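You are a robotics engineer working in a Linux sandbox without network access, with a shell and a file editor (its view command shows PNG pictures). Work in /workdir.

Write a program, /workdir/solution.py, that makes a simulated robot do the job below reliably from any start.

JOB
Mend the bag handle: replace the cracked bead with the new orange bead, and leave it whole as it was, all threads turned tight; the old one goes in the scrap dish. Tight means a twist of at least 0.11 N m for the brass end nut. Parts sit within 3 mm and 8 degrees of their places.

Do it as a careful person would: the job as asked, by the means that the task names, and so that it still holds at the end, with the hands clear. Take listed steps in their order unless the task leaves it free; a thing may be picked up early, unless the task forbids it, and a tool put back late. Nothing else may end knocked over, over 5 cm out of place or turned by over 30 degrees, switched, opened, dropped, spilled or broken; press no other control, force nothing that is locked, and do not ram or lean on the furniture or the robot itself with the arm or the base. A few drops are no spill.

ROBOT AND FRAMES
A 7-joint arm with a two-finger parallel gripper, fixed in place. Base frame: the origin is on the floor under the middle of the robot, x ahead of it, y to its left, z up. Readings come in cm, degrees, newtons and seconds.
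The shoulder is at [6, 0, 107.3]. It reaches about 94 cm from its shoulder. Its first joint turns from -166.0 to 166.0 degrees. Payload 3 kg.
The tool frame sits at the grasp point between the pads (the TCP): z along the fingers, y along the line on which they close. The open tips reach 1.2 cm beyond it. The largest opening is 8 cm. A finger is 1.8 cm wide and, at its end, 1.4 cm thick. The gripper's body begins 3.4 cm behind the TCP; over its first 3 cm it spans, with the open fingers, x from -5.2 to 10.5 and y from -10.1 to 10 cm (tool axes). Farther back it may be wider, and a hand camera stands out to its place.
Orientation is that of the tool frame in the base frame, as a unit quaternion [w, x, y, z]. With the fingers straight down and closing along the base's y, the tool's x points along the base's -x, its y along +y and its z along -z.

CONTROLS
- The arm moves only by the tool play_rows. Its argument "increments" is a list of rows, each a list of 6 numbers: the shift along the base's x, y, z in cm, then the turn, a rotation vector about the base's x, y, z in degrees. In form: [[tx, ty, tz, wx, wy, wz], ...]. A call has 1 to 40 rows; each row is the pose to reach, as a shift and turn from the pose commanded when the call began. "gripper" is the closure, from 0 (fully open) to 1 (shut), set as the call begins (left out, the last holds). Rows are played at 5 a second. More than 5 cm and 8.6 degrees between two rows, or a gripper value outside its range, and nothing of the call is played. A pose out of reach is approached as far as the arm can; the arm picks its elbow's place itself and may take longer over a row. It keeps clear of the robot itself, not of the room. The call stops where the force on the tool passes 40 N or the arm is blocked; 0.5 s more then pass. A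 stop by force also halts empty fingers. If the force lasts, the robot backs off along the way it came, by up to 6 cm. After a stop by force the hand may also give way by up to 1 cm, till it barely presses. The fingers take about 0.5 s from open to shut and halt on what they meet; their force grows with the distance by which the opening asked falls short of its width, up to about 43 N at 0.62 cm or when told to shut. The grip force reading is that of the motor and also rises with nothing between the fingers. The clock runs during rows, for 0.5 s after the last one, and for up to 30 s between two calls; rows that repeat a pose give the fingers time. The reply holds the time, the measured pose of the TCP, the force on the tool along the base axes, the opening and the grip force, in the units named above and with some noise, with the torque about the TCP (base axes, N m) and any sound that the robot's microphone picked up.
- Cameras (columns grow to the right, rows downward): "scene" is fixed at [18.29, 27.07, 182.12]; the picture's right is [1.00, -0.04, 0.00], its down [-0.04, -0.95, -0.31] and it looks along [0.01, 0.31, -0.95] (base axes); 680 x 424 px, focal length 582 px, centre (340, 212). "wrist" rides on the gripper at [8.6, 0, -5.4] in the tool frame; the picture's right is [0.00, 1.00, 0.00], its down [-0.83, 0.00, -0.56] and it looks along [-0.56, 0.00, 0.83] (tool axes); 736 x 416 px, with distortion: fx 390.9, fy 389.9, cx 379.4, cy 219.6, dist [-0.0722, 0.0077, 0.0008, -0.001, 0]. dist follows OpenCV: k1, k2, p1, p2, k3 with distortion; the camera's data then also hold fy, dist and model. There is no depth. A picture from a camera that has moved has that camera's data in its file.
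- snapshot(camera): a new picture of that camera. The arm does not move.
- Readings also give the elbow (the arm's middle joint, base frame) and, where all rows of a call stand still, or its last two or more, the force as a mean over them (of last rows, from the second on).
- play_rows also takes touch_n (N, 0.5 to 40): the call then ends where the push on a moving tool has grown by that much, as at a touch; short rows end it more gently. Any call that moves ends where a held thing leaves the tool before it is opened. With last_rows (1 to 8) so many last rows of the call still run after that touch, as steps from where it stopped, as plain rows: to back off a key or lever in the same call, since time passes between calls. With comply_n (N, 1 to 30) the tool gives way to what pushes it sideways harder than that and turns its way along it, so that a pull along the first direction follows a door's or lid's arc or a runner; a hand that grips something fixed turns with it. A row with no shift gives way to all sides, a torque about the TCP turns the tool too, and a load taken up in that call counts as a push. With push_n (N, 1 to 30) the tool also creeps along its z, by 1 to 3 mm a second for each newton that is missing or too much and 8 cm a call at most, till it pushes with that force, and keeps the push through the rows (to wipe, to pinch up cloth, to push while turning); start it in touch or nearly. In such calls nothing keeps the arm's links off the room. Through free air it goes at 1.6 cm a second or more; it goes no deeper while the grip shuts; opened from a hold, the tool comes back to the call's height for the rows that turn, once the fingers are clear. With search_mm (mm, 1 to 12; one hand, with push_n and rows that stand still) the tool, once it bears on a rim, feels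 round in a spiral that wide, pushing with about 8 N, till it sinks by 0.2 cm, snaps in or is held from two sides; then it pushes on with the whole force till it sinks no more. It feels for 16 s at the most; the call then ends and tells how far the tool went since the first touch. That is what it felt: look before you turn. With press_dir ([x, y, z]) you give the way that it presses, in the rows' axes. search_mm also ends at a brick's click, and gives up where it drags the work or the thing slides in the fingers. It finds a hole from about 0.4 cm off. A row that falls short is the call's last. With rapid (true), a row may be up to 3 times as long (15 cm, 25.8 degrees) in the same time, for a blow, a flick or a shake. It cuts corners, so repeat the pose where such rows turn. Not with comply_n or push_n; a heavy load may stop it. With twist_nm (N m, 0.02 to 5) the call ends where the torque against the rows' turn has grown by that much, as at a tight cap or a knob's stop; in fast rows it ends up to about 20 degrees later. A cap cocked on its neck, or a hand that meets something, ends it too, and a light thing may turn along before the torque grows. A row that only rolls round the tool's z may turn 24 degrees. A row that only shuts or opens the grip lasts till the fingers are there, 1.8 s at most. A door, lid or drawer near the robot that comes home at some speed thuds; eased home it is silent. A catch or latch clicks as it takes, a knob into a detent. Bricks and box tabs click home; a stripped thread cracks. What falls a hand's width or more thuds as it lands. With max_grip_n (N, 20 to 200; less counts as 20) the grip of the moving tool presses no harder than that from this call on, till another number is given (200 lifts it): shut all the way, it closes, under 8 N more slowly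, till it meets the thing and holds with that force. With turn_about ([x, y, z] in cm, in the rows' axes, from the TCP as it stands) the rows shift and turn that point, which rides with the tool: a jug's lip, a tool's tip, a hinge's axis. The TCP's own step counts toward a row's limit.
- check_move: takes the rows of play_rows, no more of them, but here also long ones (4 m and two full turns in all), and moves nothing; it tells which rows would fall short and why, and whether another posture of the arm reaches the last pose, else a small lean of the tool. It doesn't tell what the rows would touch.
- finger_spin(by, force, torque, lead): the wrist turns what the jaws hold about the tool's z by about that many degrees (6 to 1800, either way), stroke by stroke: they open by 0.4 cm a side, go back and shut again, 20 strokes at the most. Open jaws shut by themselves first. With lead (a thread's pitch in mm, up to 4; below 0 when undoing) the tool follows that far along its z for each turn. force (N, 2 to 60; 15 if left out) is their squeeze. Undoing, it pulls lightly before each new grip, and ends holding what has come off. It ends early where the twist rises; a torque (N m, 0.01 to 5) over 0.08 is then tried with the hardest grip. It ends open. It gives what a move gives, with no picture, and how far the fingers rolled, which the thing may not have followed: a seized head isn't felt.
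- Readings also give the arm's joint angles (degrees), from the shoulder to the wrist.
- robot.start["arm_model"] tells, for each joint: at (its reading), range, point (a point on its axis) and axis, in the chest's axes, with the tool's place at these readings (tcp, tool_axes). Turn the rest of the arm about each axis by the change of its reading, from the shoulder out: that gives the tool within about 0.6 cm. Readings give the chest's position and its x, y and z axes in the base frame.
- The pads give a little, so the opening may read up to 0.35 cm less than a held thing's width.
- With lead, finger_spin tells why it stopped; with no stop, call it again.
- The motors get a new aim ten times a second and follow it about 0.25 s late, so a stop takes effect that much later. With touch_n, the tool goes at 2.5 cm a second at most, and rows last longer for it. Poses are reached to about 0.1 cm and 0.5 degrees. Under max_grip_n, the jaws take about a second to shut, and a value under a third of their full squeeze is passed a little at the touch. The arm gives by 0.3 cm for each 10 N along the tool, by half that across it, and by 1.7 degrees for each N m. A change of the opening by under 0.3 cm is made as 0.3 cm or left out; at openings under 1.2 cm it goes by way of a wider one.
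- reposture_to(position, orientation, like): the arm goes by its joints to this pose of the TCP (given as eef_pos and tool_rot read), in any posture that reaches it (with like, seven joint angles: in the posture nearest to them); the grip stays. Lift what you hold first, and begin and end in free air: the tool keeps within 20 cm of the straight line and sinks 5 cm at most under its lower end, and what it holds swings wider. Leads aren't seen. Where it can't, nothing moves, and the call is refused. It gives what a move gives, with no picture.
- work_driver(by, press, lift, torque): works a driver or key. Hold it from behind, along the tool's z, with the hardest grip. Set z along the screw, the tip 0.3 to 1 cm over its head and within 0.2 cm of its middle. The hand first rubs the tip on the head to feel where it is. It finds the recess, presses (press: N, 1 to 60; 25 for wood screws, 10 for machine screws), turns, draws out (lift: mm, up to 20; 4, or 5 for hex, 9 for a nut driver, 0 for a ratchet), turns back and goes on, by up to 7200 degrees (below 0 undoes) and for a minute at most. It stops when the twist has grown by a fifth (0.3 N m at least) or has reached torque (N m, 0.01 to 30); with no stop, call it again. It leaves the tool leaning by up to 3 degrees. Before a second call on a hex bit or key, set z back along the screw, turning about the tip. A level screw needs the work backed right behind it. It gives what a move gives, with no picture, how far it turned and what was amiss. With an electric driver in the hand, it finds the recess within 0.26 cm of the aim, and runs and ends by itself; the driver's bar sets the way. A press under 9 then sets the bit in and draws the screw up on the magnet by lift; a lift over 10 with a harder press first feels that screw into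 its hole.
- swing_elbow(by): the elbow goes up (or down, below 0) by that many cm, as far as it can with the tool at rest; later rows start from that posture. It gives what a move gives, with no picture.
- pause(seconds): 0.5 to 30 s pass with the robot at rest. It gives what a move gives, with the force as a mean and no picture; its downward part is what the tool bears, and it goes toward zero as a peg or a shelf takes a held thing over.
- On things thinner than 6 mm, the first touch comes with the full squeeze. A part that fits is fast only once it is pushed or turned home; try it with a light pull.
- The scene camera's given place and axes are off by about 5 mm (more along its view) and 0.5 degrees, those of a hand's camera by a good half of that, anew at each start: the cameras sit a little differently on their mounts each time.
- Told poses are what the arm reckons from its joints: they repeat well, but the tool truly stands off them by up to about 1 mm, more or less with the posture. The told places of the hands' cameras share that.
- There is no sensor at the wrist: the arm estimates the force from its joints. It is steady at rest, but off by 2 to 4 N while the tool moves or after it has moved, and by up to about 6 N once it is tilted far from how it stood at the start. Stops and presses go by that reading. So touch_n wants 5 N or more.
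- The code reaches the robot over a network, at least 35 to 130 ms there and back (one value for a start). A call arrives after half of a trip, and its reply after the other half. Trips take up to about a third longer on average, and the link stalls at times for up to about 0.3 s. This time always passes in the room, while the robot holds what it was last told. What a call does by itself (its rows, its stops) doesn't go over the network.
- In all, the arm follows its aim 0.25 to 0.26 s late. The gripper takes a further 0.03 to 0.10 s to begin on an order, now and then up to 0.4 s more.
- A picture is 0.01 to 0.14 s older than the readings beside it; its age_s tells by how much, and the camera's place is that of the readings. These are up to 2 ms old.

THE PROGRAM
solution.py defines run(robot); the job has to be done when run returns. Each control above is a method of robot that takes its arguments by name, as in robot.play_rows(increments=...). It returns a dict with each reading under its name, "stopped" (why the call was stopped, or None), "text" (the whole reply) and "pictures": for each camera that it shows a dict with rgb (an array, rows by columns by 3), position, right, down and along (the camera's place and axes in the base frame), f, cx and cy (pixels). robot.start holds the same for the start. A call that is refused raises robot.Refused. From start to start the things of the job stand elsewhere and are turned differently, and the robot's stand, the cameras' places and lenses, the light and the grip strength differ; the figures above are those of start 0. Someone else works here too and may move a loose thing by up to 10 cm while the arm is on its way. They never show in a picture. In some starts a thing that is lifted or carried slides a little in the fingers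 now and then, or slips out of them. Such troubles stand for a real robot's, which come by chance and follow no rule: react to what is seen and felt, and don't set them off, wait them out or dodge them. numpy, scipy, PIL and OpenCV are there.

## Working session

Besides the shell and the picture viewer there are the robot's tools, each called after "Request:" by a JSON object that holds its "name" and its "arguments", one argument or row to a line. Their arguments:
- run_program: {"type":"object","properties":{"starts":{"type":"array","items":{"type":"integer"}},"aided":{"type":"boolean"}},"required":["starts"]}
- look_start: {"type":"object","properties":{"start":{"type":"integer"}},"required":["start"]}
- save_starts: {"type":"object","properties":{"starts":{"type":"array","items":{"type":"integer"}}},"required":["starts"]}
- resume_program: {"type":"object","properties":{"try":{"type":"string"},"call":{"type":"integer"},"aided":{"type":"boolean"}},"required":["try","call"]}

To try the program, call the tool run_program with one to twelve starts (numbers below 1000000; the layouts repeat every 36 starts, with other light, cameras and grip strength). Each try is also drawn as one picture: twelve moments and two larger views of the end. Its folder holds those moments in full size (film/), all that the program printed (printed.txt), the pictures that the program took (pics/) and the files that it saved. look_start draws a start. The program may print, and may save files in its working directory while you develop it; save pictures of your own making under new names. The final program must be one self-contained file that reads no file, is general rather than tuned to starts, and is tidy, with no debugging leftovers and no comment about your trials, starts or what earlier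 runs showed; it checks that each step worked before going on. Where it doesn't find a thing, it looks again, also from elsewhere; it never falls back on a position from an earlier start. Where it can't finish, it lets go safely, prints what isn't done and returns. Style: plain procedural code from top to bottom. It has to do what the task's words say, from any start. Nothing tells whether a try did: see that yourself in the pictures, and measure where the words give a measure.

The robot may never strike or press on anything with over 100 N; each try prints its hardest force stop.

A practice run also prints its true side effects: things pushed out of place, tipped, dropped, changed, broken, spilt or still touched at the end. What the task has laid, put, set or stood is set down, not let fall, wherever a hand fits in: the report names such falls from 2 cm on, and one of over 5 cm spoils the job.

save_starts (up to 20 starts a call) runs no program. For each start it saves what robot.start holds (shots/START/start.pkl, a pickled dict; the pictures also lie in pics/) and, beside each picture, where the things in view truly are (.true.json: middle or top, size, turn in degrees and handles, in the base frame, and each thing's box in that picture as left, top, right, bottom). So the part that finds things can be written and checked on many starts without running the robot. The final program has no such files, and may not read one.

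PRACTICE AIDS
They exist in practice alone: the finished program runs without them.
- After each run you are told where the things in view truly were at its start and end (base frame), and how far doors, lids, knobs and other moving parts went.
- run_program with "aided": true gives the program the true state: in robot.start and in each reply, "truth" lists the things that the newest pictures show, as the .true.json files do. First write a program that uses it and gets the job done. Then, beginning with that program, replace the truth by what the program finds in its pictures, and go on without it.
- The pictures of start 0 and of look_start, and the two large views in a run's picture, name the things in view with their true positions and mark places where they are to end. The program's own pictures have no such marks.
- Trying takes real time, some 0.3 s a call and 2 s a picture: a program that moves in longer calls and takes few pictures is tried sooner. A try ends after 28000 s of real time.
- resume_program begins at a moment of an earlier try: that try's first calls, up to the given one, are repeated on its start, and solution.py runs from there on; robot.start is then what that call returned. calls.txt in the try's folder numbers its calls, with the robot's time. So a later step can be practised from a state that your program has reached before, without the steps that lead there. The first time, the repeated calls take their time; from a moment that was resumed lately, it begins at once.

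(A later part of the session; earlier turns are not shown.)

```bash
cd /workdir && cat dev/p1_head.py
```

```text
"""Mend the bag handle: swap its cracked bead for the new orange one.

Lengths are in cm and angles in degrees, in the robot's base frame.
"""
import cv2
import numpy as np
from scipy.spatial.transform import Rotation

UP = np.array([0.0, 0.0, 1.0])
SHOULDER = np.array([6.0, 0.0, 107.3])

# The workplace and the parts.
TABLE_Z = 74.0
FLOOR_Z = TABLE_Z + 0.5                  # inside the tray and the dish
BOXES = {"tray": {"size": (18.0, 13.0), "top": TABLE_Z + 1.1, "colour": "grey"},
         "dish": {"size": (10.6, 8.6), "top": TABLE_Z + 2.6, "colour": "red"}}
BEAD_R, BEAD_H, FACE_R, HOLE_R = 1.28, 2.2, 0.895, 0.263
NUT_R, NUT_BODY_H, NUT_H = 1.03, 1.3, 3.3
STACK = ["cream", "green", "cracked", "green", "cream"]
STACK_Z = TABLE_Z + 4.3 + BEAD_H * np.arange(5)
NUT_Z = STACK_Z[-1] + BEAD_H / 2         # the nut's underside when it is tight
ROD_TOP = NUT_Z + 0.9
PITCH_MM = 0.8
TIGHT_NM = 0.17                          # comfortably over the 0.11 asked for

# How the hand works.
CARRY_Z = ROD_TOP + 3.5                  # a held part clears the bare rod
SEARCH_Z = TABLE_Z + 31                  # the hand clears the leaflet
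BEAD_GRASP = np.array([-0.3, 0.0, 0.6])  # a held bead's middle, in the tool frame
NUT_GRASP = np.array([0.0, 0.0, 1.45])   # the held nut's underside
LEAN = 45                                # lets the rod pass the palm and shows the bead's hole

# Colours as (log red/green, log green/blue) less the table's: middle, spread.
COLOURS = {
    "wood": ((0.0, 0.0), (0.08, 0.13)),
    "grey": ((-0.21, -0.34), (0.09, 0.11)),
    "red": ((0.65, -0.22), (0.28, 0.22)),
    "green": ((-0.75, -0.2), (0.36, 0.25)),
    "cream": ((-0.16, -0.16), (0.1, 0.12)),
    "orange": ((0.32, 0.9), (0.25, 0.45)),
    "cracked": ((0.18, 0.3), (0.17, 0.28)),
    "nut": ((0.03, 0.6), (0.17, 0.42)),
}


class Setback(Exception):
    """A step did not work."""


# ---------------------------------------------------------------- geometry

def turn(vector):
    """The rotation matrix of a rotation vector."""
    return Rotation.from_rotvec(vector, degrees=True).as_matrix()


def turn_vector(matrix):
    return Rotation.from_matrix(matrix).as_rotvec(degrees=True)


def tipping(axis, target):
    """The smallest rotation that takes one unit vector to another."""
    pivot = np.cross(axis, target)
    sine = np.linalg.norm(pivot)
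    return turn(pivot / (sine + 1e-12) * np.degrees(np.arctan2(sine, axis @ target)))


def heading(angle):
    return np.array([np.cos(np.radians(angle)), np.sin(np.radians(angle)), 0.0])


def bearing(place):
    """The direction from the shoulder to a place."""
    return np.degrees(np.arctan2(place[1] - SHOULDER[1], place[0] - SHOULDER[0]))


def at_height(place, z):
    return np.array([place[0], place[1], z], float)


def apart(a, b):
    return np.hypot(a[0] - b[0], a[1] - b[1])


def rings(profile, count=48):
    """Points on a turned body, from (radius, height) pairs."""
    a = np.linspace(0, 2 * np.pi, count, endpoint=False)
    return np.vstack([np.c_[r * np.cos(a), r * np.sin(a), np.full(count, h)] for r, h in profile])


def grid(middle, reach, step):
    """A square of places on the table, indexed by y and then x."""
    ticks = np.arange(-round(reach / step), round(reach / step) + 1) * step
    x, y = np.meshgrid(middle[0] + ticks, middle[1] + ticks)
    return np.dstack([x, y, np.full_like(x, TABLE_Z)])


def outside_box(name, place, angle, points):
    """How far points lie outside the rim of the tray or dish; below 0 inside it."""
    local = (points - place) @ turn(UP * angle)
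    return (np.abs(local[..., :2]) - np.array(BOXES[name]["size"]) / 2).max(axis=-1)


# ---------------------------------------------------------------- pictures

def table_tone(tone):
    """The table's tone in a picture: of the common wood-like colours, the richest."""
    sample = tone[::3, ::3].reshape(-1, 3)
    counts, red, green = np.histogram2d(*sample[:, :2].T, [np.arange(-0.1, 0.6, 0.02),
                                                          np.arange(-0.1, 0.9, 0.02)])
    counts = cv2.GaussianBlur(counts, (0, 0), 1)
    common = (counts == cv2.dilate(counts, np.ones((5, 5)))) & (counts > len(sample) / 600)
    peaks = [(red[i] + 0.01, green[j] + 0.01) for i, j in zip(*np.nonzero(common))]
    peaks = [(a, b) for a, b in peaks if 0.12 < a < 0.42 and 0.24 < b < 0.62]
    if not peaks:
        return np.array([0.26, 0.39, 5.0])
    near = (np.abs(sample[:, :2] - max(peaks, key=sum)) < (0.05, 0.08)).all(axis=1)
    return np.median(sample[near], axis=0)


def develop(raw, table=None):
    """A picture with its camera as a matrix and its colours relative to the table's."""
    rgb = np.asarray(raw["rgb"], np.float32)
    log = np.log(cv2.GaussianBlur(rgb, (0, 0), 0.8) + 8)
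    tone = np.dstack([log[..., 0] - log[..., 1], log[..., 1] - log[..., 2], log[..., 1]])
    table = table_tone(tone) if table is None else table
    return {"rgb": rgb, "tone": (tone - table).astype(np.float32), "table": table,
            "place": np.array(raw["position"], float),
            "axes": np.array([raw["right"], raw["down"], raw["along"]], float),
            "focal": np.array([raw["f"], raw.get("fy", raw["f"])]),
            "centre": np.array([raw["cx"], raw["cy"]]),
            "dist": np.array(raw.get("dist", np.zeros(5)), float),
            "hidden": np.zeros(rgb.shape[:2], np.float32)}


def remounted(pic, mount):
    """The picture with its camera shifted and turned in its own axes."""
    return dict(pic, place=pic["place"] + mount[:3] @ pic["axes"],
                axes=turn(mount[3:]) @ pic["axes"])


def project(pic, points):
    """The pixels of points; those far outside the view land outside the picture."""
    c = (points - pic["place"]) @ pic["axes"].T
    depth = np.maximum(c[..., 2], 0.1)
    x, y = np.clip(c[..., 0] / depth, -1.5, 1.5), np.clip(c[..., 1] / depth, -1.5, 1.5)
    k1, k2, p1, p2, k3 = pic["dist"]
    r2 = x * x + y * y
    bulge = 1 + r2 * (k1 + r2 * (k2 + r2 * k3))
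    u = x * bulge + 2 * p1 * x * y + p2 * (r2 + 2 * x * x)
    v = y * bulge + 2 * p2 * x * y + p1 * (r2 + 2 * y * y)
    return np.stack([u, v], axis=-1) * pic["focal"] + pic["centre"]


def masked(pic, points):
    """The picture without what a convex body covers."""
    hull = cv2.convexHull(np.round(project(pic, points)).astype(np.int32))
    return dict(pic, hidden=cv2.fillConvexPoly(pic["hidden"].copy(), hull, 1.0))


def read(image, pixels, outside=0.0):
    """An image's values at a table of pixels."""
    return cv2.remap(image, pixels.astype(np.float32), None, cv2.INTER_LINEAR,
                     borderMode=cv2.BORDER_CONSTANT, borderValue=(outside,) * 3)


def likeness(pic, colour):
    """How well each pixel has a colour, from 0 to 1."""
    middle, spread = COLOURS[colour]
    off = (pic["tone"][..., :2] - np.float32(middle)) / np.float32(spread)
    return (1 - pic["hidden"]) / (1 + (off ** 2).sum(axis=2) ** 2)


# ---------------------------------------------------------------- finding things roughly

def spot_handle(pic, middle, reach):
    """Where the beads' colours stand one above the other: (place, score)."""
    places = grid(middle, reach, min(0.3, reach / 30))
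    toward = (pic["place"] - places) * (1, 1, 0)
    toward /= np.linalg.norm(toward, axis=2, keepdims=True) + 1e-6
    across = np.cross(toward, UP)
    maps = {colour: likeness(pic, colour) for colour in set(STACK)}

    def seen(colour, z, shift):
        return read(maps[colour], project(pic, places + shift + UP * (z - TABLE_Z)))

    score = sum(np.sqrt(seen(colour, z, 1.1 * toward)) for colour, z in zip(STACK, STACK_Z))
    score += sum(seen("green", TABLE_Z + 2.5, 1.3 * (toward + side * across)) for side in (-1, 1))
    for side in (-1, 1):
        score -= sum(seen("green", z, 2.2 * side * across) for z in STACK_Z[[2, 4]])
    wood = read(likeness(pic, "wood"), project(pic, places))
    size = int(14 / (places[0, 1, 0] - places[0, 0, 0]))
    score = score / 7 * np.minimum(1, 3 * cv2.blur(wood, (size, size)))
    best = np.unravel_index(score.argmax(), score.shape)
    return places[best], score[best]


def match_box(pic, name, middle, reach, step, angles):
    """The best place and turn for the tray or dish among those given: (place, turn, score)."""
    box = BOXES[name]
    margin = np.hypot(*box["size"]) / 2 + 2
    places = grid(middle, reach + margin, step)
    low, high = project(pic, places), project(pic, places + UP * (box["top"] - TABLE_Z))
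    like, wood = likeness(pic, box["colour"]), likeness(pic, "wood")
    inside = np.minimum(read(like, low), read(like, high))
    around = np.maximum(read(wood, low), read(wood, high))
    offsets = grid((0, 0), margin, step)
    far = np.linalg.norm(places[..., :2] - middle[:2], axis=2) > reach
    best = (middle, 0.0, -np.inf)
    for angle in angles:
        out = outside_box(name, 0, angle, offsets).astype(np.float32)
        core, body, halo = (np.clip(0.5 - (out - grown) / step, 0, 1) for grown in (-1.5, 0, 1.5))
        rim, ring = body - core, halo - body
        kernel = (rim / rim.sum() + body / body.sum()) / 2 - ring / ring.sum()
        score = cv2.filter2D(inside - around, -1, kernel, borderType=cv2.BORDER_CONSTANT) / 2
        score[far] = -1
        peak = np.unravel_index(score.argmax(), score.shape)
        if score[peak] > best[2]:
            best = (places[peak], angle, score[peak])
    return best


def spot_box(pic, name, middle, reach):
    """Find the tray or the dish: (place, turn, score)."""
    place, angle, _ = match_box(pic, name, middle, reach, 0.6, range(0, 180, 10))
    return match_box(pic, name, place, 1.5, 0.2, angle + np.arange(-8, 9, 2))


def spot_parts(pic, colour, middle, reach):
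    """The places of bead-sized patches of a colour, the clearest first."""
    step = 0.2
    places = grid(middle, reach + 2.6, step) + UP * 1.5
    like = read(likeness(pic, colour), project(pic, places))
    radius = np.linalg.norm(grid((0, 0), 2.6, step)[..., :2], axis=2)
    disc, ring = np.clip(1.5 - radius, 0, 0.5), (radius > 1.8) & (radius < 2.6)
    score = cv2.filter2D(like, -1, disc / disc.sum() - ring / ring.sum())
    peaks = (score == cv2.dilate(score, np.ones((13, 13)))) & (score > 0.15)
    peaks &= np.linalg.norm(places[..., :2] - middle[:2], axis=2) < reach
    return list(places[peaks][np.argsort(-score[peaks])])


# ---------------------------------------------------------------- measuring outlines

# A shape is a list of convex outlines, front to back: a "solid" shows an edge and
# hides what is behind it, a "rim" only shows an edge and a "cover" only hides.
DIRECTIONS = rings([(1.0, 0.0)], 32)[:, :2]
BEAD_BODY = rings([(BEAD_R - (BEAD_R - FACE_R) * abs(t) ** 2.1, t * BEAD_H / 2)
                   for t in np.linspace(-1, 1, 15)])
BEAD = [(rings([(HOLE_R, BEAD_H / 2)]), "rim"), (rings([(FACE_R, BEAD_H / 2)]), "rim"),
        (BEAD_BODY, "solid")]
NUT_BODY = rings([(NUT_R, 0.0), (NUT_R, NUT_BODY_H - 0.2), (NUT_R - 0.2, NUT_BODY_H)])
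NUT_TAB = rings([(0.8, NUT_BODY_H), (0.8, NUT_H - 0.8), (0.55, NUT_H - 0.2), (0.1, NUT_H)])
NUT = [(NUT_TAB, "cover"), (NUT_BODY, "solid")]


def posed(shape, place, axis=UP):
    return [(points @ tipping(UP, axis).T + place, kind) for points, kind in shape]


def stack_shape(place, count, nut=False):
    """The lowest beads of the handle, and its nut."""
    shape = [(points + UP * NUT_Z, "cover") for points, _ in NUT if nut]
    shape += [(BEAD_BODY + UP * z, "solid") for z in STACK_Z[:count][::-1]]
    return posed(shape, place - UP * TABLE_Z)


def find_edges(pic, pixels, normals, reach):
    """How far along their normals the edges near these pixels lie, and how sharp they are."""
    steps = np.arange(-reach - 1.5, reach + 1.75, 0.5)
    line = pixels[:, None] + steps[:, None] * normals[:, None]
    along = normals[:, None, ::-1] * (1, -1)
    colour = sum(read(pic["rgb"], line + k * along) for k in (-1, 0, 1)) / 3
    slope = np.linalg.norm(colour[:, 4:] - colour[:, :-4], axis=2)
    steps = steps[2:-2]
    peak = (slope[:, 1:-1] >= slope[:, :-2]) & (slope[:, 1:-1] > slope[:, 2:])
    merit = np.sqrt(slope[:, 1:-1]) * peak * np.exp(-0.5 * (steps[1:-1] / reach) ** 2)
    rows, best = np.arange(len(pixels)), merit.argmax(axis=1) + 1
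    before, here, after = (slope[rows, best + k] for k in (-1, 0, 1))
    fine = 0.25 * (after - before) / np.maximum(2 * here - before - after, 1e-3)
    return steps[best] + np.clip(fine, -0.5, 0.5), here * (merit.max(axis=1) > 0)


def stations(pixels):
    """Evenly spaced marks round the hull of some pixels: (corner pairs, shares, normals)."""
    hull = cv2.convexHull(pixels.astype(np.float32), returnPoints=False)[:, 0]
    pairs = np.c_[hull, np.roll(hull, -1)]
    sides = pixels[pairs[:, 1]] - pixels[pairs[:, 0]]
    lengths = np.linalg.norm(sides, axis=1) + 1e-9
    ends = np.cumsum(lengths)
    marks = np.linspace(0, ends[-1], int(np.clip(ends[-1] / 3, 12, 80)), endpoint=False)
    side = np.searchsorted(ends, marks)
    rest = (ends[side] - marks) / lengths[side]
    return pairs[side], np.c_[rest, 1 - rest], sides[side, ::-1] * (1, -1) / lengths[side, None]


def mark_pixels(pic, points, pairs, shares):
    return (project(pic, points[pairs]) * shares[..., None]).sum(axis=1)


def trace(views, reach):
    """Match the visible parts of outlines with edges.

    A view is a picture and a shape. Gives each outline's marks, and for all
    the marks together the offsets of their edges and the weights.
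    """
    marks, offsets, weights = [], [[0.0]], [[0.0]]
    for pic, shape in views:
        covers = []
        for points, kind in shape:
            pairs, shares, normals = stations(project(pic, points))
            pixels = mark_pixels(pic, points, pairs, shares)
            keep = read(pic["hidden"], pixels[None], 1.0)[0] < 0.5
            keep &= ((pixels > 5) & (pixels < np.array(pic["hidden"].shape[::-1]) - 6)).all(axis=1)
            keep &= kind != "cover"
            for cover in covers:
                keep &= (pixels @ DIRECTIONS.T - cover).max(axis=1) > 2
            if kind != "rim":
                covers.append((pixels @ DIRECTIONS.T).max(axis=0))
            marks.append((pairs[keep], shares[keep], normals[keep]))
            if keep.any():
                offset, sharp = find_edges(pic, pixels[keep], normals[keep], reach)
                offsets.append(offset)
                weights.append(sharp ** 2 / (sharp ** 2 + 15 ** 2))
    return marks, np.concatenate(offsets), np.concatenate(weights)


def along_normals(views, marks):
    outlines = [(pic, points) for pic, shape in views for points, _ in shape]
    return np.concatenate([[0.0]] + [(mark_pixels(pic, points, pairs, shares) * normals).sum(axis=1)
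                                     for (pic, points), (pairs, shares, normals)
                                     in zip(outlines, marks)])


def fit(model, start, prior, spread, reaches=(6, 4, 3, 2, 2)):
    """Adjust a model's numbers till its outlines lie on edges: (numbers, share that does)."""
    x, spread = np.array(start, float), np.array(spread, float)
    for reach in reaches:
        views = model(x)
        marks, offsets, weights = trace(views, reach)
        here = along_normals(views, marks)
        slopes = np.column_stack([along_normals(model(x + 0.01 * step), marks) - here
                                  for step in np.diag(spread)]) / 0.01
        step = np.zeros(len(x))
        for _ in range(8):
            miss = offsets - slopes @ step
            pull = slopes.T * weights / (1 + (miss / (0.35 * reach)) ** 2) ** 2
            step = np.linalg.solve(pull @ slopes + np.eye(len(x)),
                                   pull @ offsets + (prior - x) / spread)
        x += step * spread
    return x, (weights * (np.abs(miss) < 1)).sum() / max(len(miss), 30)


def settle(model, prior, spread, scatter):
    """The best fit from the prior and from places round it; the first two numbers are x and y."""
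    shifts = np.zeros((7, len(prior)))
    shifts[1:, :2] = rings([(scatter, 0)], 6)[:, :2]
    return max((fit(model, prior + shift, prior, spread) for shift in shifts), key=lambda f: f[1])


def measure_stack(pic, place, count, nut=False, scatter=0.15):
    """Where the handle stands in one picture: (place, share of its outline seen)."""
    x, share = settle(lambda x: [(pic, stack_shape(at_height(x, place[2]), count, nut))],
                      place[:2], [1, 1], scatter)
    return at_height(x, place[2]), share


def measure_part(pic, shape, place, axis, spread):
    """Where a part is and how it leans: (place, axis, share of its outline seen).

    The spread tells how far off the guess may be: sideways, in height and in degrees.
    """
    def leaning(x):
        return tipping(UP, axis) @ turn([x[3], x[4], 0]) @ UP

    x, share = settle(lambda x: [(pic, posed(shape, x[:3], leaning(x)))], np.r_[place, 0, 0],
                      np.array(spread)[[0, 0, 1, 2, 2]], 0.25)
    return x[:3], leaning(x), share


def calibrate(pics, place):
    """From several views of the whole handle: (its place, the camera's mount, share seen)."""
    def model(x):
        return [(remounted(pic, x[3:]), stack_shape(x[:3], 5, nut=True)) for pic in pics]

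    prior = np.r_[at_height(place, TABLE_Z), np.zeros(6)]
    x, share = fit(model, prior, prior, [1, 1, 0.03, 0.3, 0.3, 0.3, 0.4, 0.4, 0.4],
                   (12, 10, 8, 6, 4, 3, 2, 2))
    return x[:3], x[3:], share
```

```bash
cd /workdir && cat dev/p2_motion.py && cat dev/p4_debug.py && cat mk.sh mkx.sh
```

```text
# ---------------------------------------------------------------- the hand

def upward(lean):
    """The upward direction in the frame of a tool that leans toward its camera's side."""
    return np.array([np.sin(np.radians(lean)), 0.0, -np.cos(np.radians(lean))])


def tool_axes(place, swing, up):
    """The tool's axes with its direction `up` upright and its camera `swing` degrees
    round from the outward direction at a place."""
    ahead = heading(bearing(place) + swing)
    return np.column_stack([ahead, np.cross(ahead, UP), -UP]) @ tipping(up, -UP)


def facing(axes, near):
    """The direction of the camera's side of the tool, within half a turn of an angle."""
    return near + (np.degrees(np.arctan2(axes[0, 1], -axes[1, 1])) - near + 180) % 360 - 180


def finger_points(gap, side):
    return np.array([(x, side * (gap / 2 + y), z) for x in (-0.95, 0.0, 0.95)
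                     for z, thick in ((1.2, 1.45), (0.0, 1.7), (-1.5, 2.5), (-3.4, 3.4))
                     for y in (0.0, thick / 2, thick)])


def hand_points(gap):
    """Points on the underside of the hand, in the tool frame."""
    body = [(x, y, z) for x, z in ((-3.2, -5.6), (-2, -3.4), (0, -3.4), (2, -3.4), (3.2, -5.6))
            for y in np.linspace(-10, 10, 21)]
    bracket = [(x, y, z) for x, z in ((-5.4, -6.5), (-5.4, -4.6), (-4.3, -4.6), (-3.2, -4.6))
               for y in np.linspace(-2.5, 2.5, 6)]
    camera = [(x, y, z) for x, z in ((7.5, -3.8), (9, -3.8), (10.5, -4.5), (10.5, -8))
              for y in np.linspace(-3, 3, 5)]
    return np.vstack([finger_points(gap, -1), finger_points(gap, 1), body, bracket, camera])


def note(hand, reply):
    """Keep the readings of a reply, and tell why the call was stopped."""
    w, x, y, z = reply["tool_rot"]
    hand.update(place=np.array(reply["eef_pos"], float), gap=reply["finger_gap"],
                axes=Rotation.from_quat([x, y, z, w]).as_matrix(), roll=reply["joint angles"][6])
    return reply["stopped"]


def path(hand, place, axes, pace):
    """Rows along a line to a pose, rolling the way round that the last joint allows."""
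    roll = (facing(axes, bearing(place) - 135)
            - facing(hand["axes"], bearing(hand["place"]) - 180 - hand["roll"]))
    lean = turn_vector(turn(-roll * UP) @ axes @ hand["axes"].T)
    shift = place - hand["place"]
    count = 1 + int(max(np.linalg.norm(shift) / pace, (abs(roll) + np.linalg.norm(lean)) / 8))
    return [[*(s * shift), *turn_vector(turn(s * roll * UP) @ turn(s * lean))]
            for s in np.arange(1, count + 1) / count]


def move(hand, place, axes=None, pace=3.0, **options):
    """Move the tool along a line. Tells whether it got there without being stopped."""
    axes = hand["axes"] if axes is None else axes
    rows = path(hand, place, axes, pace)
    for rest in range(len(rows) // 20, -1, -1):
        rows = path(hand, place, axes, pace)
        rows = rows[:18] if rest else rows[:39] + rows[:39][-1:]
        stopped = note(hand, hand["robot"].play_rows(increments=rows, **options))
        if hand["held"] and hand["gap"] < 1.2:
            raise Setback("the part slipped out of the fingers")
        if stopped and "touch_n" in options:
            return False
        if stopped:
            raise Setback(f"the arm was stopped: {stopped}")
    return True


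def rise(hand, z=CARRY_Z):
    if hand["place"][2] < z - 0.5:
        move(hand, at_height(hand["place"], z), pace=2.0)


def travel(hand, place, axes):
    """Go to a pose by way of the free air over the table."""
    height = max(place[2], CARRY_Z)
    rise(hand, CARRY_Z)
    move(hand, at_height(place, height), axes)
    if height > place[2]:
        move(hand, place, axes, pace=2.0)


def set_gap(hand, gap):
    """Open the fingers to a width."""
    hand["held"] = None
    note(hand, hand["robot"].play_rows(increments=[[0] * 6] * 2, gripper=1 - gap / 8))


def grip(hand, name, place):
    """Shut the fingers on a part that stands upright at a place."""
    note(hand, hand["robot"].play_rows(increments=[[0] * 6] * 3, gripper=1.0, max_grip_n=25))
    width = 2 * (NUT_R if name == "nut" else BEAD_R)
    if not width - 0.5 < hand["gap"] < width + 0.2:
        raise Setback(f"the fingers missed the {name} part")
    hold(hand, name, place, UP)


def hold(hand, name, place, axis):
    """Note how a part sits in the hand."""
    hand["held"] = {"name": name, "at": (place - hand["place"]) @ hand["axes"],
                    "axis": axis @ hand["axes"]}


def shape_of(name):
    return NUT if name == "nut" else BEAD


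def held_shape(hand):
    held = hand["held"]
    return posed(shape_of(held["name"]), hand["place"] + hand["axes"] @ held["at"],
                 hand["axes"] @ held["axis"])


def look(hand):
    """A picture from the hand's camera, without the fingers."""
    raw = hand["robot"].snapshot(camera="wrist")["pictures"]["wrist"]
    pic = remounted(develop(raw, hand["table"]), hand["mount"])
    for side in (-1, 1):
        pic = masked(pic, finger_points(hand["gap"], side) @ hand["axes"].T + hand["place"])
    return pic


def look_scene(hand):
    return develop(hand["robot"].snapshot(camera="scene")["pictures"]["scene"])


def look_at(hand, place, axes, z):
    """Take a picture, from a height, that has a place on the table near its middle."""
    camera, ray = axes @ (8.6, 0.0, -5.4), axes @ (-0.56, 0.0, 0.83)
    travel(hand, place + ray * (z + camera[2] - place[2]) / ray[2] - camera, axes)
    return look(hand)


def in_reach(hand, place, axes):
    rows = path(hand, at_height(place, CARRY_Z), axes, 5.0)
    rows = rows[::-8][::-1] + [[*(place - hand["place"]), *rows[-1][3:]]]
    return "fall short" not in hand["robot"].check_move(increments=rows)["text"]


# ================================================================ DEV LOGGING (not in the final program)
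import pickle as _pk, time as _tm, traceback as _tb
np.set_printoptions(precision=2, suppress=True, linewidth=220)
_D = {"n": 0, "pic": 0, "depth": 0, "state": {}}
def _p(*a): print("  " * _D["depth"] + " ".join(str(x) for x in a))
def _short(v):
    if isinstance(v, dict): return "{}" if "robot" in v or "loose" in v or "rgb" in v else str(v)
    if isinstance(v, (list, tuple)):
        if len(v) and isinstance(v[0], tuple) and len(v[0]) == 2 and isinstance(v[0][1], str): return "shape"
        return "[" + ", ".join(_short(x) for x in v[:6]) + "]"
    if isinstance(v, np.ndarray): return str(v) if v.size < 8 else ("R(%.0f,%.1f)" % (facing(v, 0), np.degrees(np.arccos(np.clip(-v[2, 2], -1, 1)))) if v.shape == (3, 3) else "arr%s" % (v.shape,))
    if isinstance(v, (float, np.floating)): return "%.2f" % v
    return str(v)
def _wrap(name, enter):
    if name not in globals(): return
    f = globals()[name]
    def g(*a, **k):
        args = " ".join(s for s in (_short(x) for x in a) if s != "{}")
        if enter: _p(">", name, args, k or ""); _D["depth"] += 1
        try: r = f(*a, **k)
        except Setback as e:
            if enter: _p("SETBACK", name, e)
            raise
        finally:
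            if enter: _D["depth"] -= 1
        if not enter or r is not None: _p("=", name, args if not enter else "", "->", _short(r))
        if name in ("sight_held", "grip") and a[0]["held"]: _p("  held", a[0]["held"]["at"], "axis lean %.1f side %.1f" % (np.degrees(np.arctan2(a[0]["held"]["axis"][0], -a[0]["held"]["axis"][2])), np.degrees(np.arcsin(a[0]["held"]["axis"][1]))))
        if name == "calibrate": _pk.dump({"handle": r[0], "mount": r[1], "table": a[0][0]["table"]}, open("cal.pkl", "wb"))
        return r
    globals()[name] = g
for _n in "find_handle find_box find_part pick_up park scrap set_down pull_off thread unscrew screw_on sight_held stand_up let_go fetch check_work roomiest nut_is_on".split(): _wrap(_n, True)
for _n in "spot_handle spot_box spot_parts measure_stack measure_part calibrate take_stock is_on_rod grip tall_things nut_height".split(): _wrap(_n, False)
class _Proxy:
    def __init__(s, r): s._r = r; s.start = r.start; s.Refused = r.Refused
    def __getattr__(s, name):
        f = getattr(s._r, name)
        def g(**k):
            r = f(**k); _D["n"] += 1
            skip = ('time_s', 'eef_pos', 'tool_rot', 'wrist_', 'finger_gap', 'gripper_force', 'joint angles', 'elbow:', 'chest')
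            ex = ' | '.join(l for l in r['text'].split('\n') if not l.startswith(skip))
            o = {a: b for a, b in k.items() if a != "increments"}
            if name == "snapshot":
                _p("#%d snap %s" % (_D["n"], k["camera"]), [(t["name"][:7], t.get("centre", t.get("top")), t.get("tilt")) for t in r.get("truth", [])] or "")
                h = _D.get("hand")
                if h: _D["state"][_D["n"]] = {a: h[a] for a in ("place", "axes", "gap", "held", "mount", "table")}, _pk.loads(_pk.dumps(_D.get("site")))
            elif name == "check_move": _p("#%d check" % _D["n"], ex[:90])
            else: _p("#%d %s" % (_D["n"], name[:6]), len(k.get("increments", [])) or "", o or "", "t%.0f" % r["time_s"], np.array(r["eef_pos"]), "F", np.round(r["wrist_force"], 1), "gap", r["finger_gap"], "q", np.round(r["joint angles"]).astype(int), ("STOP " + str(r["stopped"])) if r["stopped"] else "", ex[:400])
            return r
        return g
_note, _fh = note, find_handle
def note(hand, reply):
    _D["hand"] = hand
    return _note(hand, reply)
def find_handle(hand, site):
    _D["site"] = site
    return _fh(hand, site)
_run = run
def run(robot):
    try: _run(_Proxy(robot))
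    except Exception: print(_tb.format_exc())
    finally: _pk.dump(_D["state"], open("state.pkl", "wb"))
#!/bin/sh
# mk.sh [clean]: build solution.py
cd /workdir
if [ "$1" = clean ]; then cat dev/p1_head.py dev/p2_motion.py dev/p3_job.py > solution.py; else cat dev/p1_head.py dev/p2_motion.py dev/p3_job.py dev/p4_debug.py > solution.py; fi
python3 -c "import solution" && wc -l solution.py
#!/bin/sh
cd /workdir; cat dev/p1_head.py dev/p2_motion.py dev/p3_job.py dev/$1.py dev/p4_debug.py > solution.py; python3 -c "import solution"
```

```bash
cd /workdir && cat dev/p3_job.py
```

```text
# ---------------------------------------------------------------- keeping track of things

def work_swing(place):
    """How far round from the outward direction a leaning hand has most play in its joints."""
    return -40 if apart(place, SHOULDER) > 77 else -50


def find_handle(hand, site):
    """Find the handle, and from views all round it the camera's true mount."""
    for swing in (0, 35, -35, 70):
        if swing:
            aside = at_height(SHOULDER + 45 * heading(bearing(hand["place"]) + swing), SEARCH_Z + 6)
            move(hand, aside, tool_axes(aside, -180, upward(0)))
        rough, score = spot_handle(look_scene(hand), SHOULDER, 90)
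        if score < 0.4:
            continue
        pics = [look_at(hand, at_height(rough, STACK_Z[0]), tool_axes(rough, -180, upward(0)),
                        SEARCH_Z)]
        hand["table"] = pics[0]["table"]
        rough, score = spot_handle(pics[0], rough, 8)
        if score > 0.4:
            break
    else:
        raise Setback("the handle was not found")
    rough, _ = measure_stack(pics[0], rough, 5, nut=True, scatter=0.5)
    for swing, lean, back, z in ((-270, 0, 3, 6), (-100, 0, 3, 6), (-50, LEAN, 7, 8),
                                 (-70, 30, 0, 5), (-180, 0, 2, 5)):
        axes = tool_axes(rough, swing, upward(lean))
        back = max(back, apart(rough, SHOULDER) - 73)
        travel(hand, at_height(rough - back * heading(bearing(rough)), ROD_TOP + z + 1), axes)
        pics.append(look(hand))
    place, mount, share = calibrate(pics, rough)
    if share < 0.5:
        raise Setback("the handle could not be measured")
    site["handle"], hand["mount"] = place, mount


def ground(site, place):
    """The height of what a loose part at this place stands on."""
    boxed = any(outside_box(name, *site[name], place) < 0 for name in BOXES if name in site)
    return FLOOR_Z if boxed else TABLE_Z


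def bare(hand, site, pic):
    """The picture without the handle and without what the hand holds."""
    pic = masked(pic, rings([(1.7, 0), (1.7, ROD_TOP - TABLE_Z)]) + site["handle"])
    pic = masked(pic, rings([(3.8, 0), (3.8, 1), (2.2, 3.4)]) + site["handle"])
    if hand["held"]:
        points = np.vstack([points for points, _ in held_shape(hand)])
        pic = masked(pic, 1.25 * points - 0.25 * points.mean(axis=0))
    return pic


def see_part(site, pic, name, middle, reach):
    """Where a loose part stands upright in a picture, or None."""
    others = [place for other, place in site["loose"].items() if other != name]
    for spot in spot_parts(pic, name, middle, reach)[:4]:
        if any(apart(spot, other) < 1.5 for other in others):
            continue
        guess = at_height(spot, ground(site, spot) + (0 if name == "nut" else BEAD_H / 2))
        place, _, share = measure_part(pic, shape_of(name), guess, UP, (1, 0.02, 0.1))
        if share > 0.5:
            return place
    return None


def take_stock(hand, site, pic, middle):
    """Note the places of the things that a picture shows, and name them."""
    pic, seen = bare(hand, site, pic), set()
    for name in BOXES:
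        place, angle, score = spot_box(pic, name, middle, 30)
        if score > 0.45:
            site[name] = (place, angle)
            seen.add(name)
    for name, last in list(site["loose"].items()):
        place = see_part(site, pic, name, last, 2)
        if place is not None:
            site["loose"][name] = place
            seen.add(name)
    return seen


def search_places(site):
    """Places from over which the whole of the work area can be seen."""
    ahead = bearing(site["handle"])
    distance = np.clip(apart(site["handle"], SHOULDER) - 8, 50, 68)
    return [at_height(SHOULDER + distance * heading(ahead + off), TABLE_Z)
            for off in (25, 0, 50, -25)]


def view_axes(hand, place):
    """An orientation to look from that keeps a held part upright."""
    if hand["held"] and hand["held"]["name"] == "nut":
        return tool_axes(place, -180, upward(0))
    return tool_axes(place, work_swing(place), upward(LEAN))


def find_box(hand, site, name):
    """Look down on the tray or the dish and note where it stands. Gives the picture."""
    if name not in site:
        place, angle, score = spot_box(look_scene(hand), name, site["handle"], 55)
        if score > 0.42:
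            site[name] = (place, angle)
    for search in [None] * (name in site) + search_places(site):
        if search is not None:
            pic = look_at(hand, search, view_axes(hand, search), SEARCH_Z)
            if name not in take_stock(hand, site, pic, search):
                continue
        place = site[name][0]
        pic = look_at(hand, place, view_axes(hand, place), CARRY_Z + 2)
        if name in take_stock(hand, site, pic, place):
            return pic
    raise Setback(f"the {name} was not found")


def find_part(hand, site, name):
    """Look for a loose part, first where it should be, and give its place."""
    middle = site["loose"].get(name, site["tray"][0])
    for place, z in [(middle, CARRY_Z + 2)] + [(place, SEARCH_Z) for place in search_places(site)]:
        pic = look_at(hand, place, view_axes(hand, place), z)
        if name in take_stock(hand, site, pic, place):
            return site["loose"][name]
        found = see_part(site, bare(hand, site, pic), name, place, 25)
        if found is not None:
            site["loose"][name] = found
            return found
    raise Setback(f"the {name} part was not found")


def sight_held(hand, pic):
    """Measure how the held part sits between the fingers."""
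    held = hand["held"]
    spread = (0.2, 0.2, 3) if held["name"] == "nut" else (0.3, 0.3, 8)
    place, axis, share = measure_part(pic, shape_of(held["name"]),
                                      hand["place"] + hand["axes"] @ held["at"],
                                      hand["axes"] @ held["axis"], spread)
    if share < 0.35:
        raise Setback("the held part could not be made out")
    hold(hand, held["name"], place, axis)


# ---------------------------------------------------------------- picking and placing

def obstacles(site, but=None):
    """What stands on the table, as rows of posts: x, y, radius, top."""
    posts = [(*site["handle"][:2], 1.4, ROD_TOP), (*site["handle"][:2], 4.0, TABLE_Z + 3.4)]
    for name, place in site["loose"].items():
        if name != but:
            posts.append((*place[:2], BEAD_R, FLOOR_Z + (NUT_H if name == "nut" else BEAD_H)))
    for name, box in BOXES.items():
        if name in site:
            cells = grid(site[name][0], 12, 0.3)
            rim = cells[np.abs(outside_box(name, *site[name], cells) + 0.25) < 0.16]
            posts += [(x, y, 0.3, box["top"]) for x, y, _ in rim]
    return np.array(posts)


def tall_things(site, pic):
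    """Posts for whatever is not bare table beyond the dish, such as the leaflet."""
    middle = site["dish"][0]
    cells = grid(middle, 18, 0.6)
    pixels = project(pic, cells)
    strange = (read(likeness(pic, "wood") + pic["hidden"], pixels, 1.0) < 0.2)
    strange &= (cells - middle) @ heading(bearing(middle)) > -3
    strange &= np.linalg.norm(cells - site["handle"], axis=2) > 5
    for name in BOXES:
        strange &= outside_box(name, *site[name], cells) > 1.5
    strange = cv2.morphologyEx(strange.astype(np.uint8), cv2.MORPH_OPEN, np.ones((5, 5)))
    edge = strange > cv2.erode(strange, np.ones((3, 3)))
    return np.array([(x, y, 0.3, SEARCH_Z) for x, y, _ in cells[edge]]).reshape(-1, 4)


def roomiest(hand, poses, gap, posts):
    """Of tool poses in order of liking, the first that is in reach and clear of the posts."""
    def clearance(pose):
        points = hand_points(gap) @ pose[1].T + pose[0]
        beside = np.linalg.norm(points[:, None, :2] - posts[:, :2], axis=2) - posts[:, 2]
        return min(np.maximum(beside, points[:, 2:] - posts[:, 3]).min(), 0.6)

    for place, axes in sorted(poses, key=clearance, reverse=True)[:20]:
        if in_reach(hand, place, axes):
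            return place, axes
    raise Setback("the place is out of reach")


def swings(name, place):
    """The ways round that the hand may face at a part, in order of liking."""
    if name == "nut":
        return [-180, -150, -210, -120, -240]
    return [work_swing(place) + off for off in (0, -15, 15, -30, 30, -45, -60)]


def opening(name):
    return 2.9 if name == "nut" else 3.4


def pick_up(hand, site, name):
    """Take a loose part, looking at it again from just above."""
    grasp = NUT_GRASP if name == "nut" else BEAD_GRASP
    set_gap(hand, opening(name))
    place = find_part(hand, site, name)
    turns = [tool_axes(place, swing, upward(lean))
             for lean in ((0,) if name == "nut" else (LEAN, LEAN - 6)) for swing in swings(name, place)]
    target, axes = roomiest(hand, [(place - axes @ grasp, axes) for axes in turns],
                            opening(name), obstacles(site, but=name))
    travel(hand, target + 4.5 * UP, axes)
    place = see_part(site, bare(hand, site, look(hand)), name, place, 1.5)
    if place is None:
        raise Setback(f"the {name} part is no longer where it was")
    target = place - axes @ grasp
    move(hand, target + 2.6 * UP, axes, pace=1.0)
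    if not move(hand, target, axes, pace=0.6, touch_n=9) and hand["place"][2] > target[2] + 0.25:
        raise Setback(f"the fingers met something beside the {name} part")
    grip(hand, name, place)
    del site["loose"][name]
    rise(hand)


def set_down(hand, site, spots, ups, posts):
    """Stand the held part on the roomiest of some spots and let go of it."""
    held = hand["held"]
    name = held["name"]
    body = posed(shape_of(name), held["at"], held["axis"])[-1][0]
    turns = [tool_axes(spots[0], swing, up) for up in ups for swing in swings(name, spots[0])]
    poses = [(at_height(spot - axes @ held["at"], ground(site, spot) - (body @ axes[2]).min()), axes)
             for spot in spots for axes in turns]
    target, axes = roomiest(hand, poses, opening(name), posts)
    travel(hand, target + 2.8 * UP, axes)
    move(hand, target - 0.15 * UP, axes, pace=0.6, touch_n=8)
    if hand["place"][2] > target[2] + 0.7:
        raise Setback(f"something is in the way of the {name} part")
    site["loose"][name] = hand["place"] + hand["axes"] @ held["at"]
    set_gap(hand, opening(name))
    move(hand, target + 4.5 * UP, axes, pace=1.0)


def park(hand, site):
    """Stand the held part in the tray, well apart from the others."""
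    pic = find_box(hand, site, "tray")
    sight_held(hand, pic)
    middle, angle = site["tray"]
    spots = [middle + turn(UP * angle) @ (x, y, 0) for x in (-5, 0, 5) for y in (-2.4, 2.4)]
    ahead = heading(bearing(middle) + work_swing(middle))
    spots.sort(key=lambda spot: -spot @ ahead)
    spots.sort(key=lambda spot: -min([4.5] + [apart(spot, p) for p in site["loose"].values()]))
    set_down(hand, site, spots[:2], [hand["held"]["axis"]], obstacles(site))


def scrap(hand, site):
    """Lay the held bead in the dish."""
    pic = find_box(hand, site, "dish")
    sight_held(hand, pic)
    middle = site["dish"][0]
    posts = np.vstack([obstacles(site), tall_things(site, bare(hand, site, pic))])
    set_down(hand, site, [middle], [hand["held"]["axis"], upward(33), upward(22)], posts)


# ---------------------------------------------------------------- work on the rod

def sight_rod(hand, site, up):
    """Take a picture from just behind the rod, leaning as for a bead."""
    handle = site["handle"]
    axes = tool_axes(handle, work_swing(handle), up)
    behind = heading(bearing(handle) + work_swing(handle))
    travel(hand, at_height(handle - 3.4 * behind, CARRY_Z), axes)
    return look(hand)


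def top_is_green(pic, site, level):
    ring = rings([(1.05, 0.7)]) + at_height(site["handle"], STACK_Z[level])
    return np.median(read(pic["tone"], project(pic, ring)[None])[0, :, 0]) < -0.42


def is_on_rod(pic, site, level):
    """Whether the bead of a level is on the rod: green and other beads take turns."""
    return top_is_green(pic, site, level) == (STACK[level] == "green")


def rod_place(pic, site, count):
    """Where the rod stands, as the arm reckons in its present posture."""
    place, share = measure_stack(pic, site["handle"], count)
    if share < 0.4 or apart(place, site["handle"]) > 0.5:
        raise Setback("the beads on the rod could not be made out")
    return place


def pull_off(hand, site, level):
    """Lift the top bead off the rod."""
    set_gap(hand, 4.0)
    pic = sight_rod(hand, site, upward(LEAN))
    if not is_on_rod(pic, site, level):
        return False
    place = at_height(rod_place(pic, site, level + 1), STACK_Z[level])
    axes = tool_axes(place, work_swing(place), upward(LEAN))
    target = place - axes @ BEAD_GRASP
    move(hand, at_height(target, CARRY_Z), axes, pace=1.5)
    move(hand, target + 1.5 * UP, axes, pace=1.5)
    move(hand, target, axes, pace=0.6)
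    grip(hand, STACK[level], place)
    move(hand, at_height(hand["place"], CARRY_Z), pace=0.7)
    return True


def thread(hand, site, level):
    """Lower the held bead over the rod and down onto the one below."""
    pic = sight_rod(hand, site, hand["held"]["axis"])
    sight_held(hand, pic)
    rod = rod_place(bare_of_held(hand, pic), site, level)
    axes = tool_axes(rod, work_swing(rod), hand["held"]["axis"])
    offset = axes @ hand["held"]["at"]
    tip = at_height(rod, ROD_TOP + BEAD_H / 2) - offset
    for height in (1.6, 0.9, 0.3):
        move(hand, tip + height * UP, axes, pace=1.0)
    move(hand, tip - 1.2 * UP, axes, pace=0.25, touch_n=7)
    if hand["place"][2] > tip[2] - 0.9:
        move(hand, tip + 1.6 * UP, axes, pace=0.6)
        raise Setback("the bead did not go over the rod")
    seat = at_height(rod, STACK_Z[level]) - offset
    move(hand, at_height(hand["place"], seat[2] - 0.05), pace=0.4, touch_n=12)
    set_gap(hand, 4.0)
    rise(hand)


def bare_of_held(hand, pic):
    points = np.vstack([points for points, _ in held_shape(hand)])
    return masked(pic, 1.1 * points - 0.1 * points.mean(axis=0))


def spin(hand, **options):
    reply = hand["robot"].finger_spin(**options)
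    note(hand, reply)
    return reply


def unscrew(hand, site):
    """Turn the nut off the rod and keep hold of it."""
    place = at_height(site["handle"], NUT_Z)
    axes = tool_axes(place, -180, upward(0))
    target = place - axes @ NUT_GRASP
    set_gap(hand, 3.4)
    travel(hand, target + 4 * UP, axes)
    move(hand, target + 1.5 * UP, axes, pace=1.0)
    move(hand, target, axes, pace=0.6)
    for _ in range(6):
        reply = spin(hand, by=-1800, lead=-PITCH_MM, force=15)
        if "come off" in (reply["stopped"] or ""):
            break
    else:
        raise Setback("the nut did not come off")
    grip(hand, "nut", hand["place"] + hand["axes"] @ NUT_GRASP)
    move(hand, at_height(hand["place"], CARRY_Z), pace=0.6)
    note(hand, hand["robot"].swing_elbow(by=20))


def screw_on(hand, site):
    """Set the held nut on the rod and turn it tight."""
    handle = site["handle"]
    travel(hand, at_height(handle, CARRY_Z), tool_axes(handle, -180, upward(0)))
    sight_held(hand, look(hand))
    axes = tool_axes(handle, -180, upward(0))
    tip = at_height(handle, ROD_TOP) - axes @ hand["held"]["at"]
    for height in (1.0, 0.3):
        move(hand, tip + height * UP, axes, pace=0.6)
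    move(hand, tip - 0.6 * UP, axes, pace=0.1, touch_n=6)
    look(hand)
    hand["held"] = None
    note(hand, hand["robot"].play_rows(increments=[[0] * 6], max_grip_n=200))
    for _ in range(5):
        reply = spin(hand, by=1800, lead=PITCH_MM, force=15, torque=TIGHT_NM)
        look(hand)
        if reply["stopped"]:
            break
    set_gap(hand, 4.0)
    rise(hand, CARRY_Z + 1)
    look(hand)


def run(robot):
    hand = {"robot": robot, "held": None, "mount": np.zeros(6), "table": None}
    site = {"loose": {}}
    note(hand, robot.start)
    find_handle(hand, site)
    find_box(hand, site, "tray")
    find_part(hand, site, "orange")
    unscrew(hand, site)
    park(hand, site)
    for level in (4, 3):
        pull_off(hand, site, level)
        park(hand, site)
    pull_off(hand, site, 2)
    scrap(hand, site)
    for level, name in ((2, "orange"), (3, "green"), (4, "cream")):
        pick_up(hand, site, name)
        thread(hand, site, level)
    pick_up(hand, site, "nut")
    screw_on(hand, site)
```

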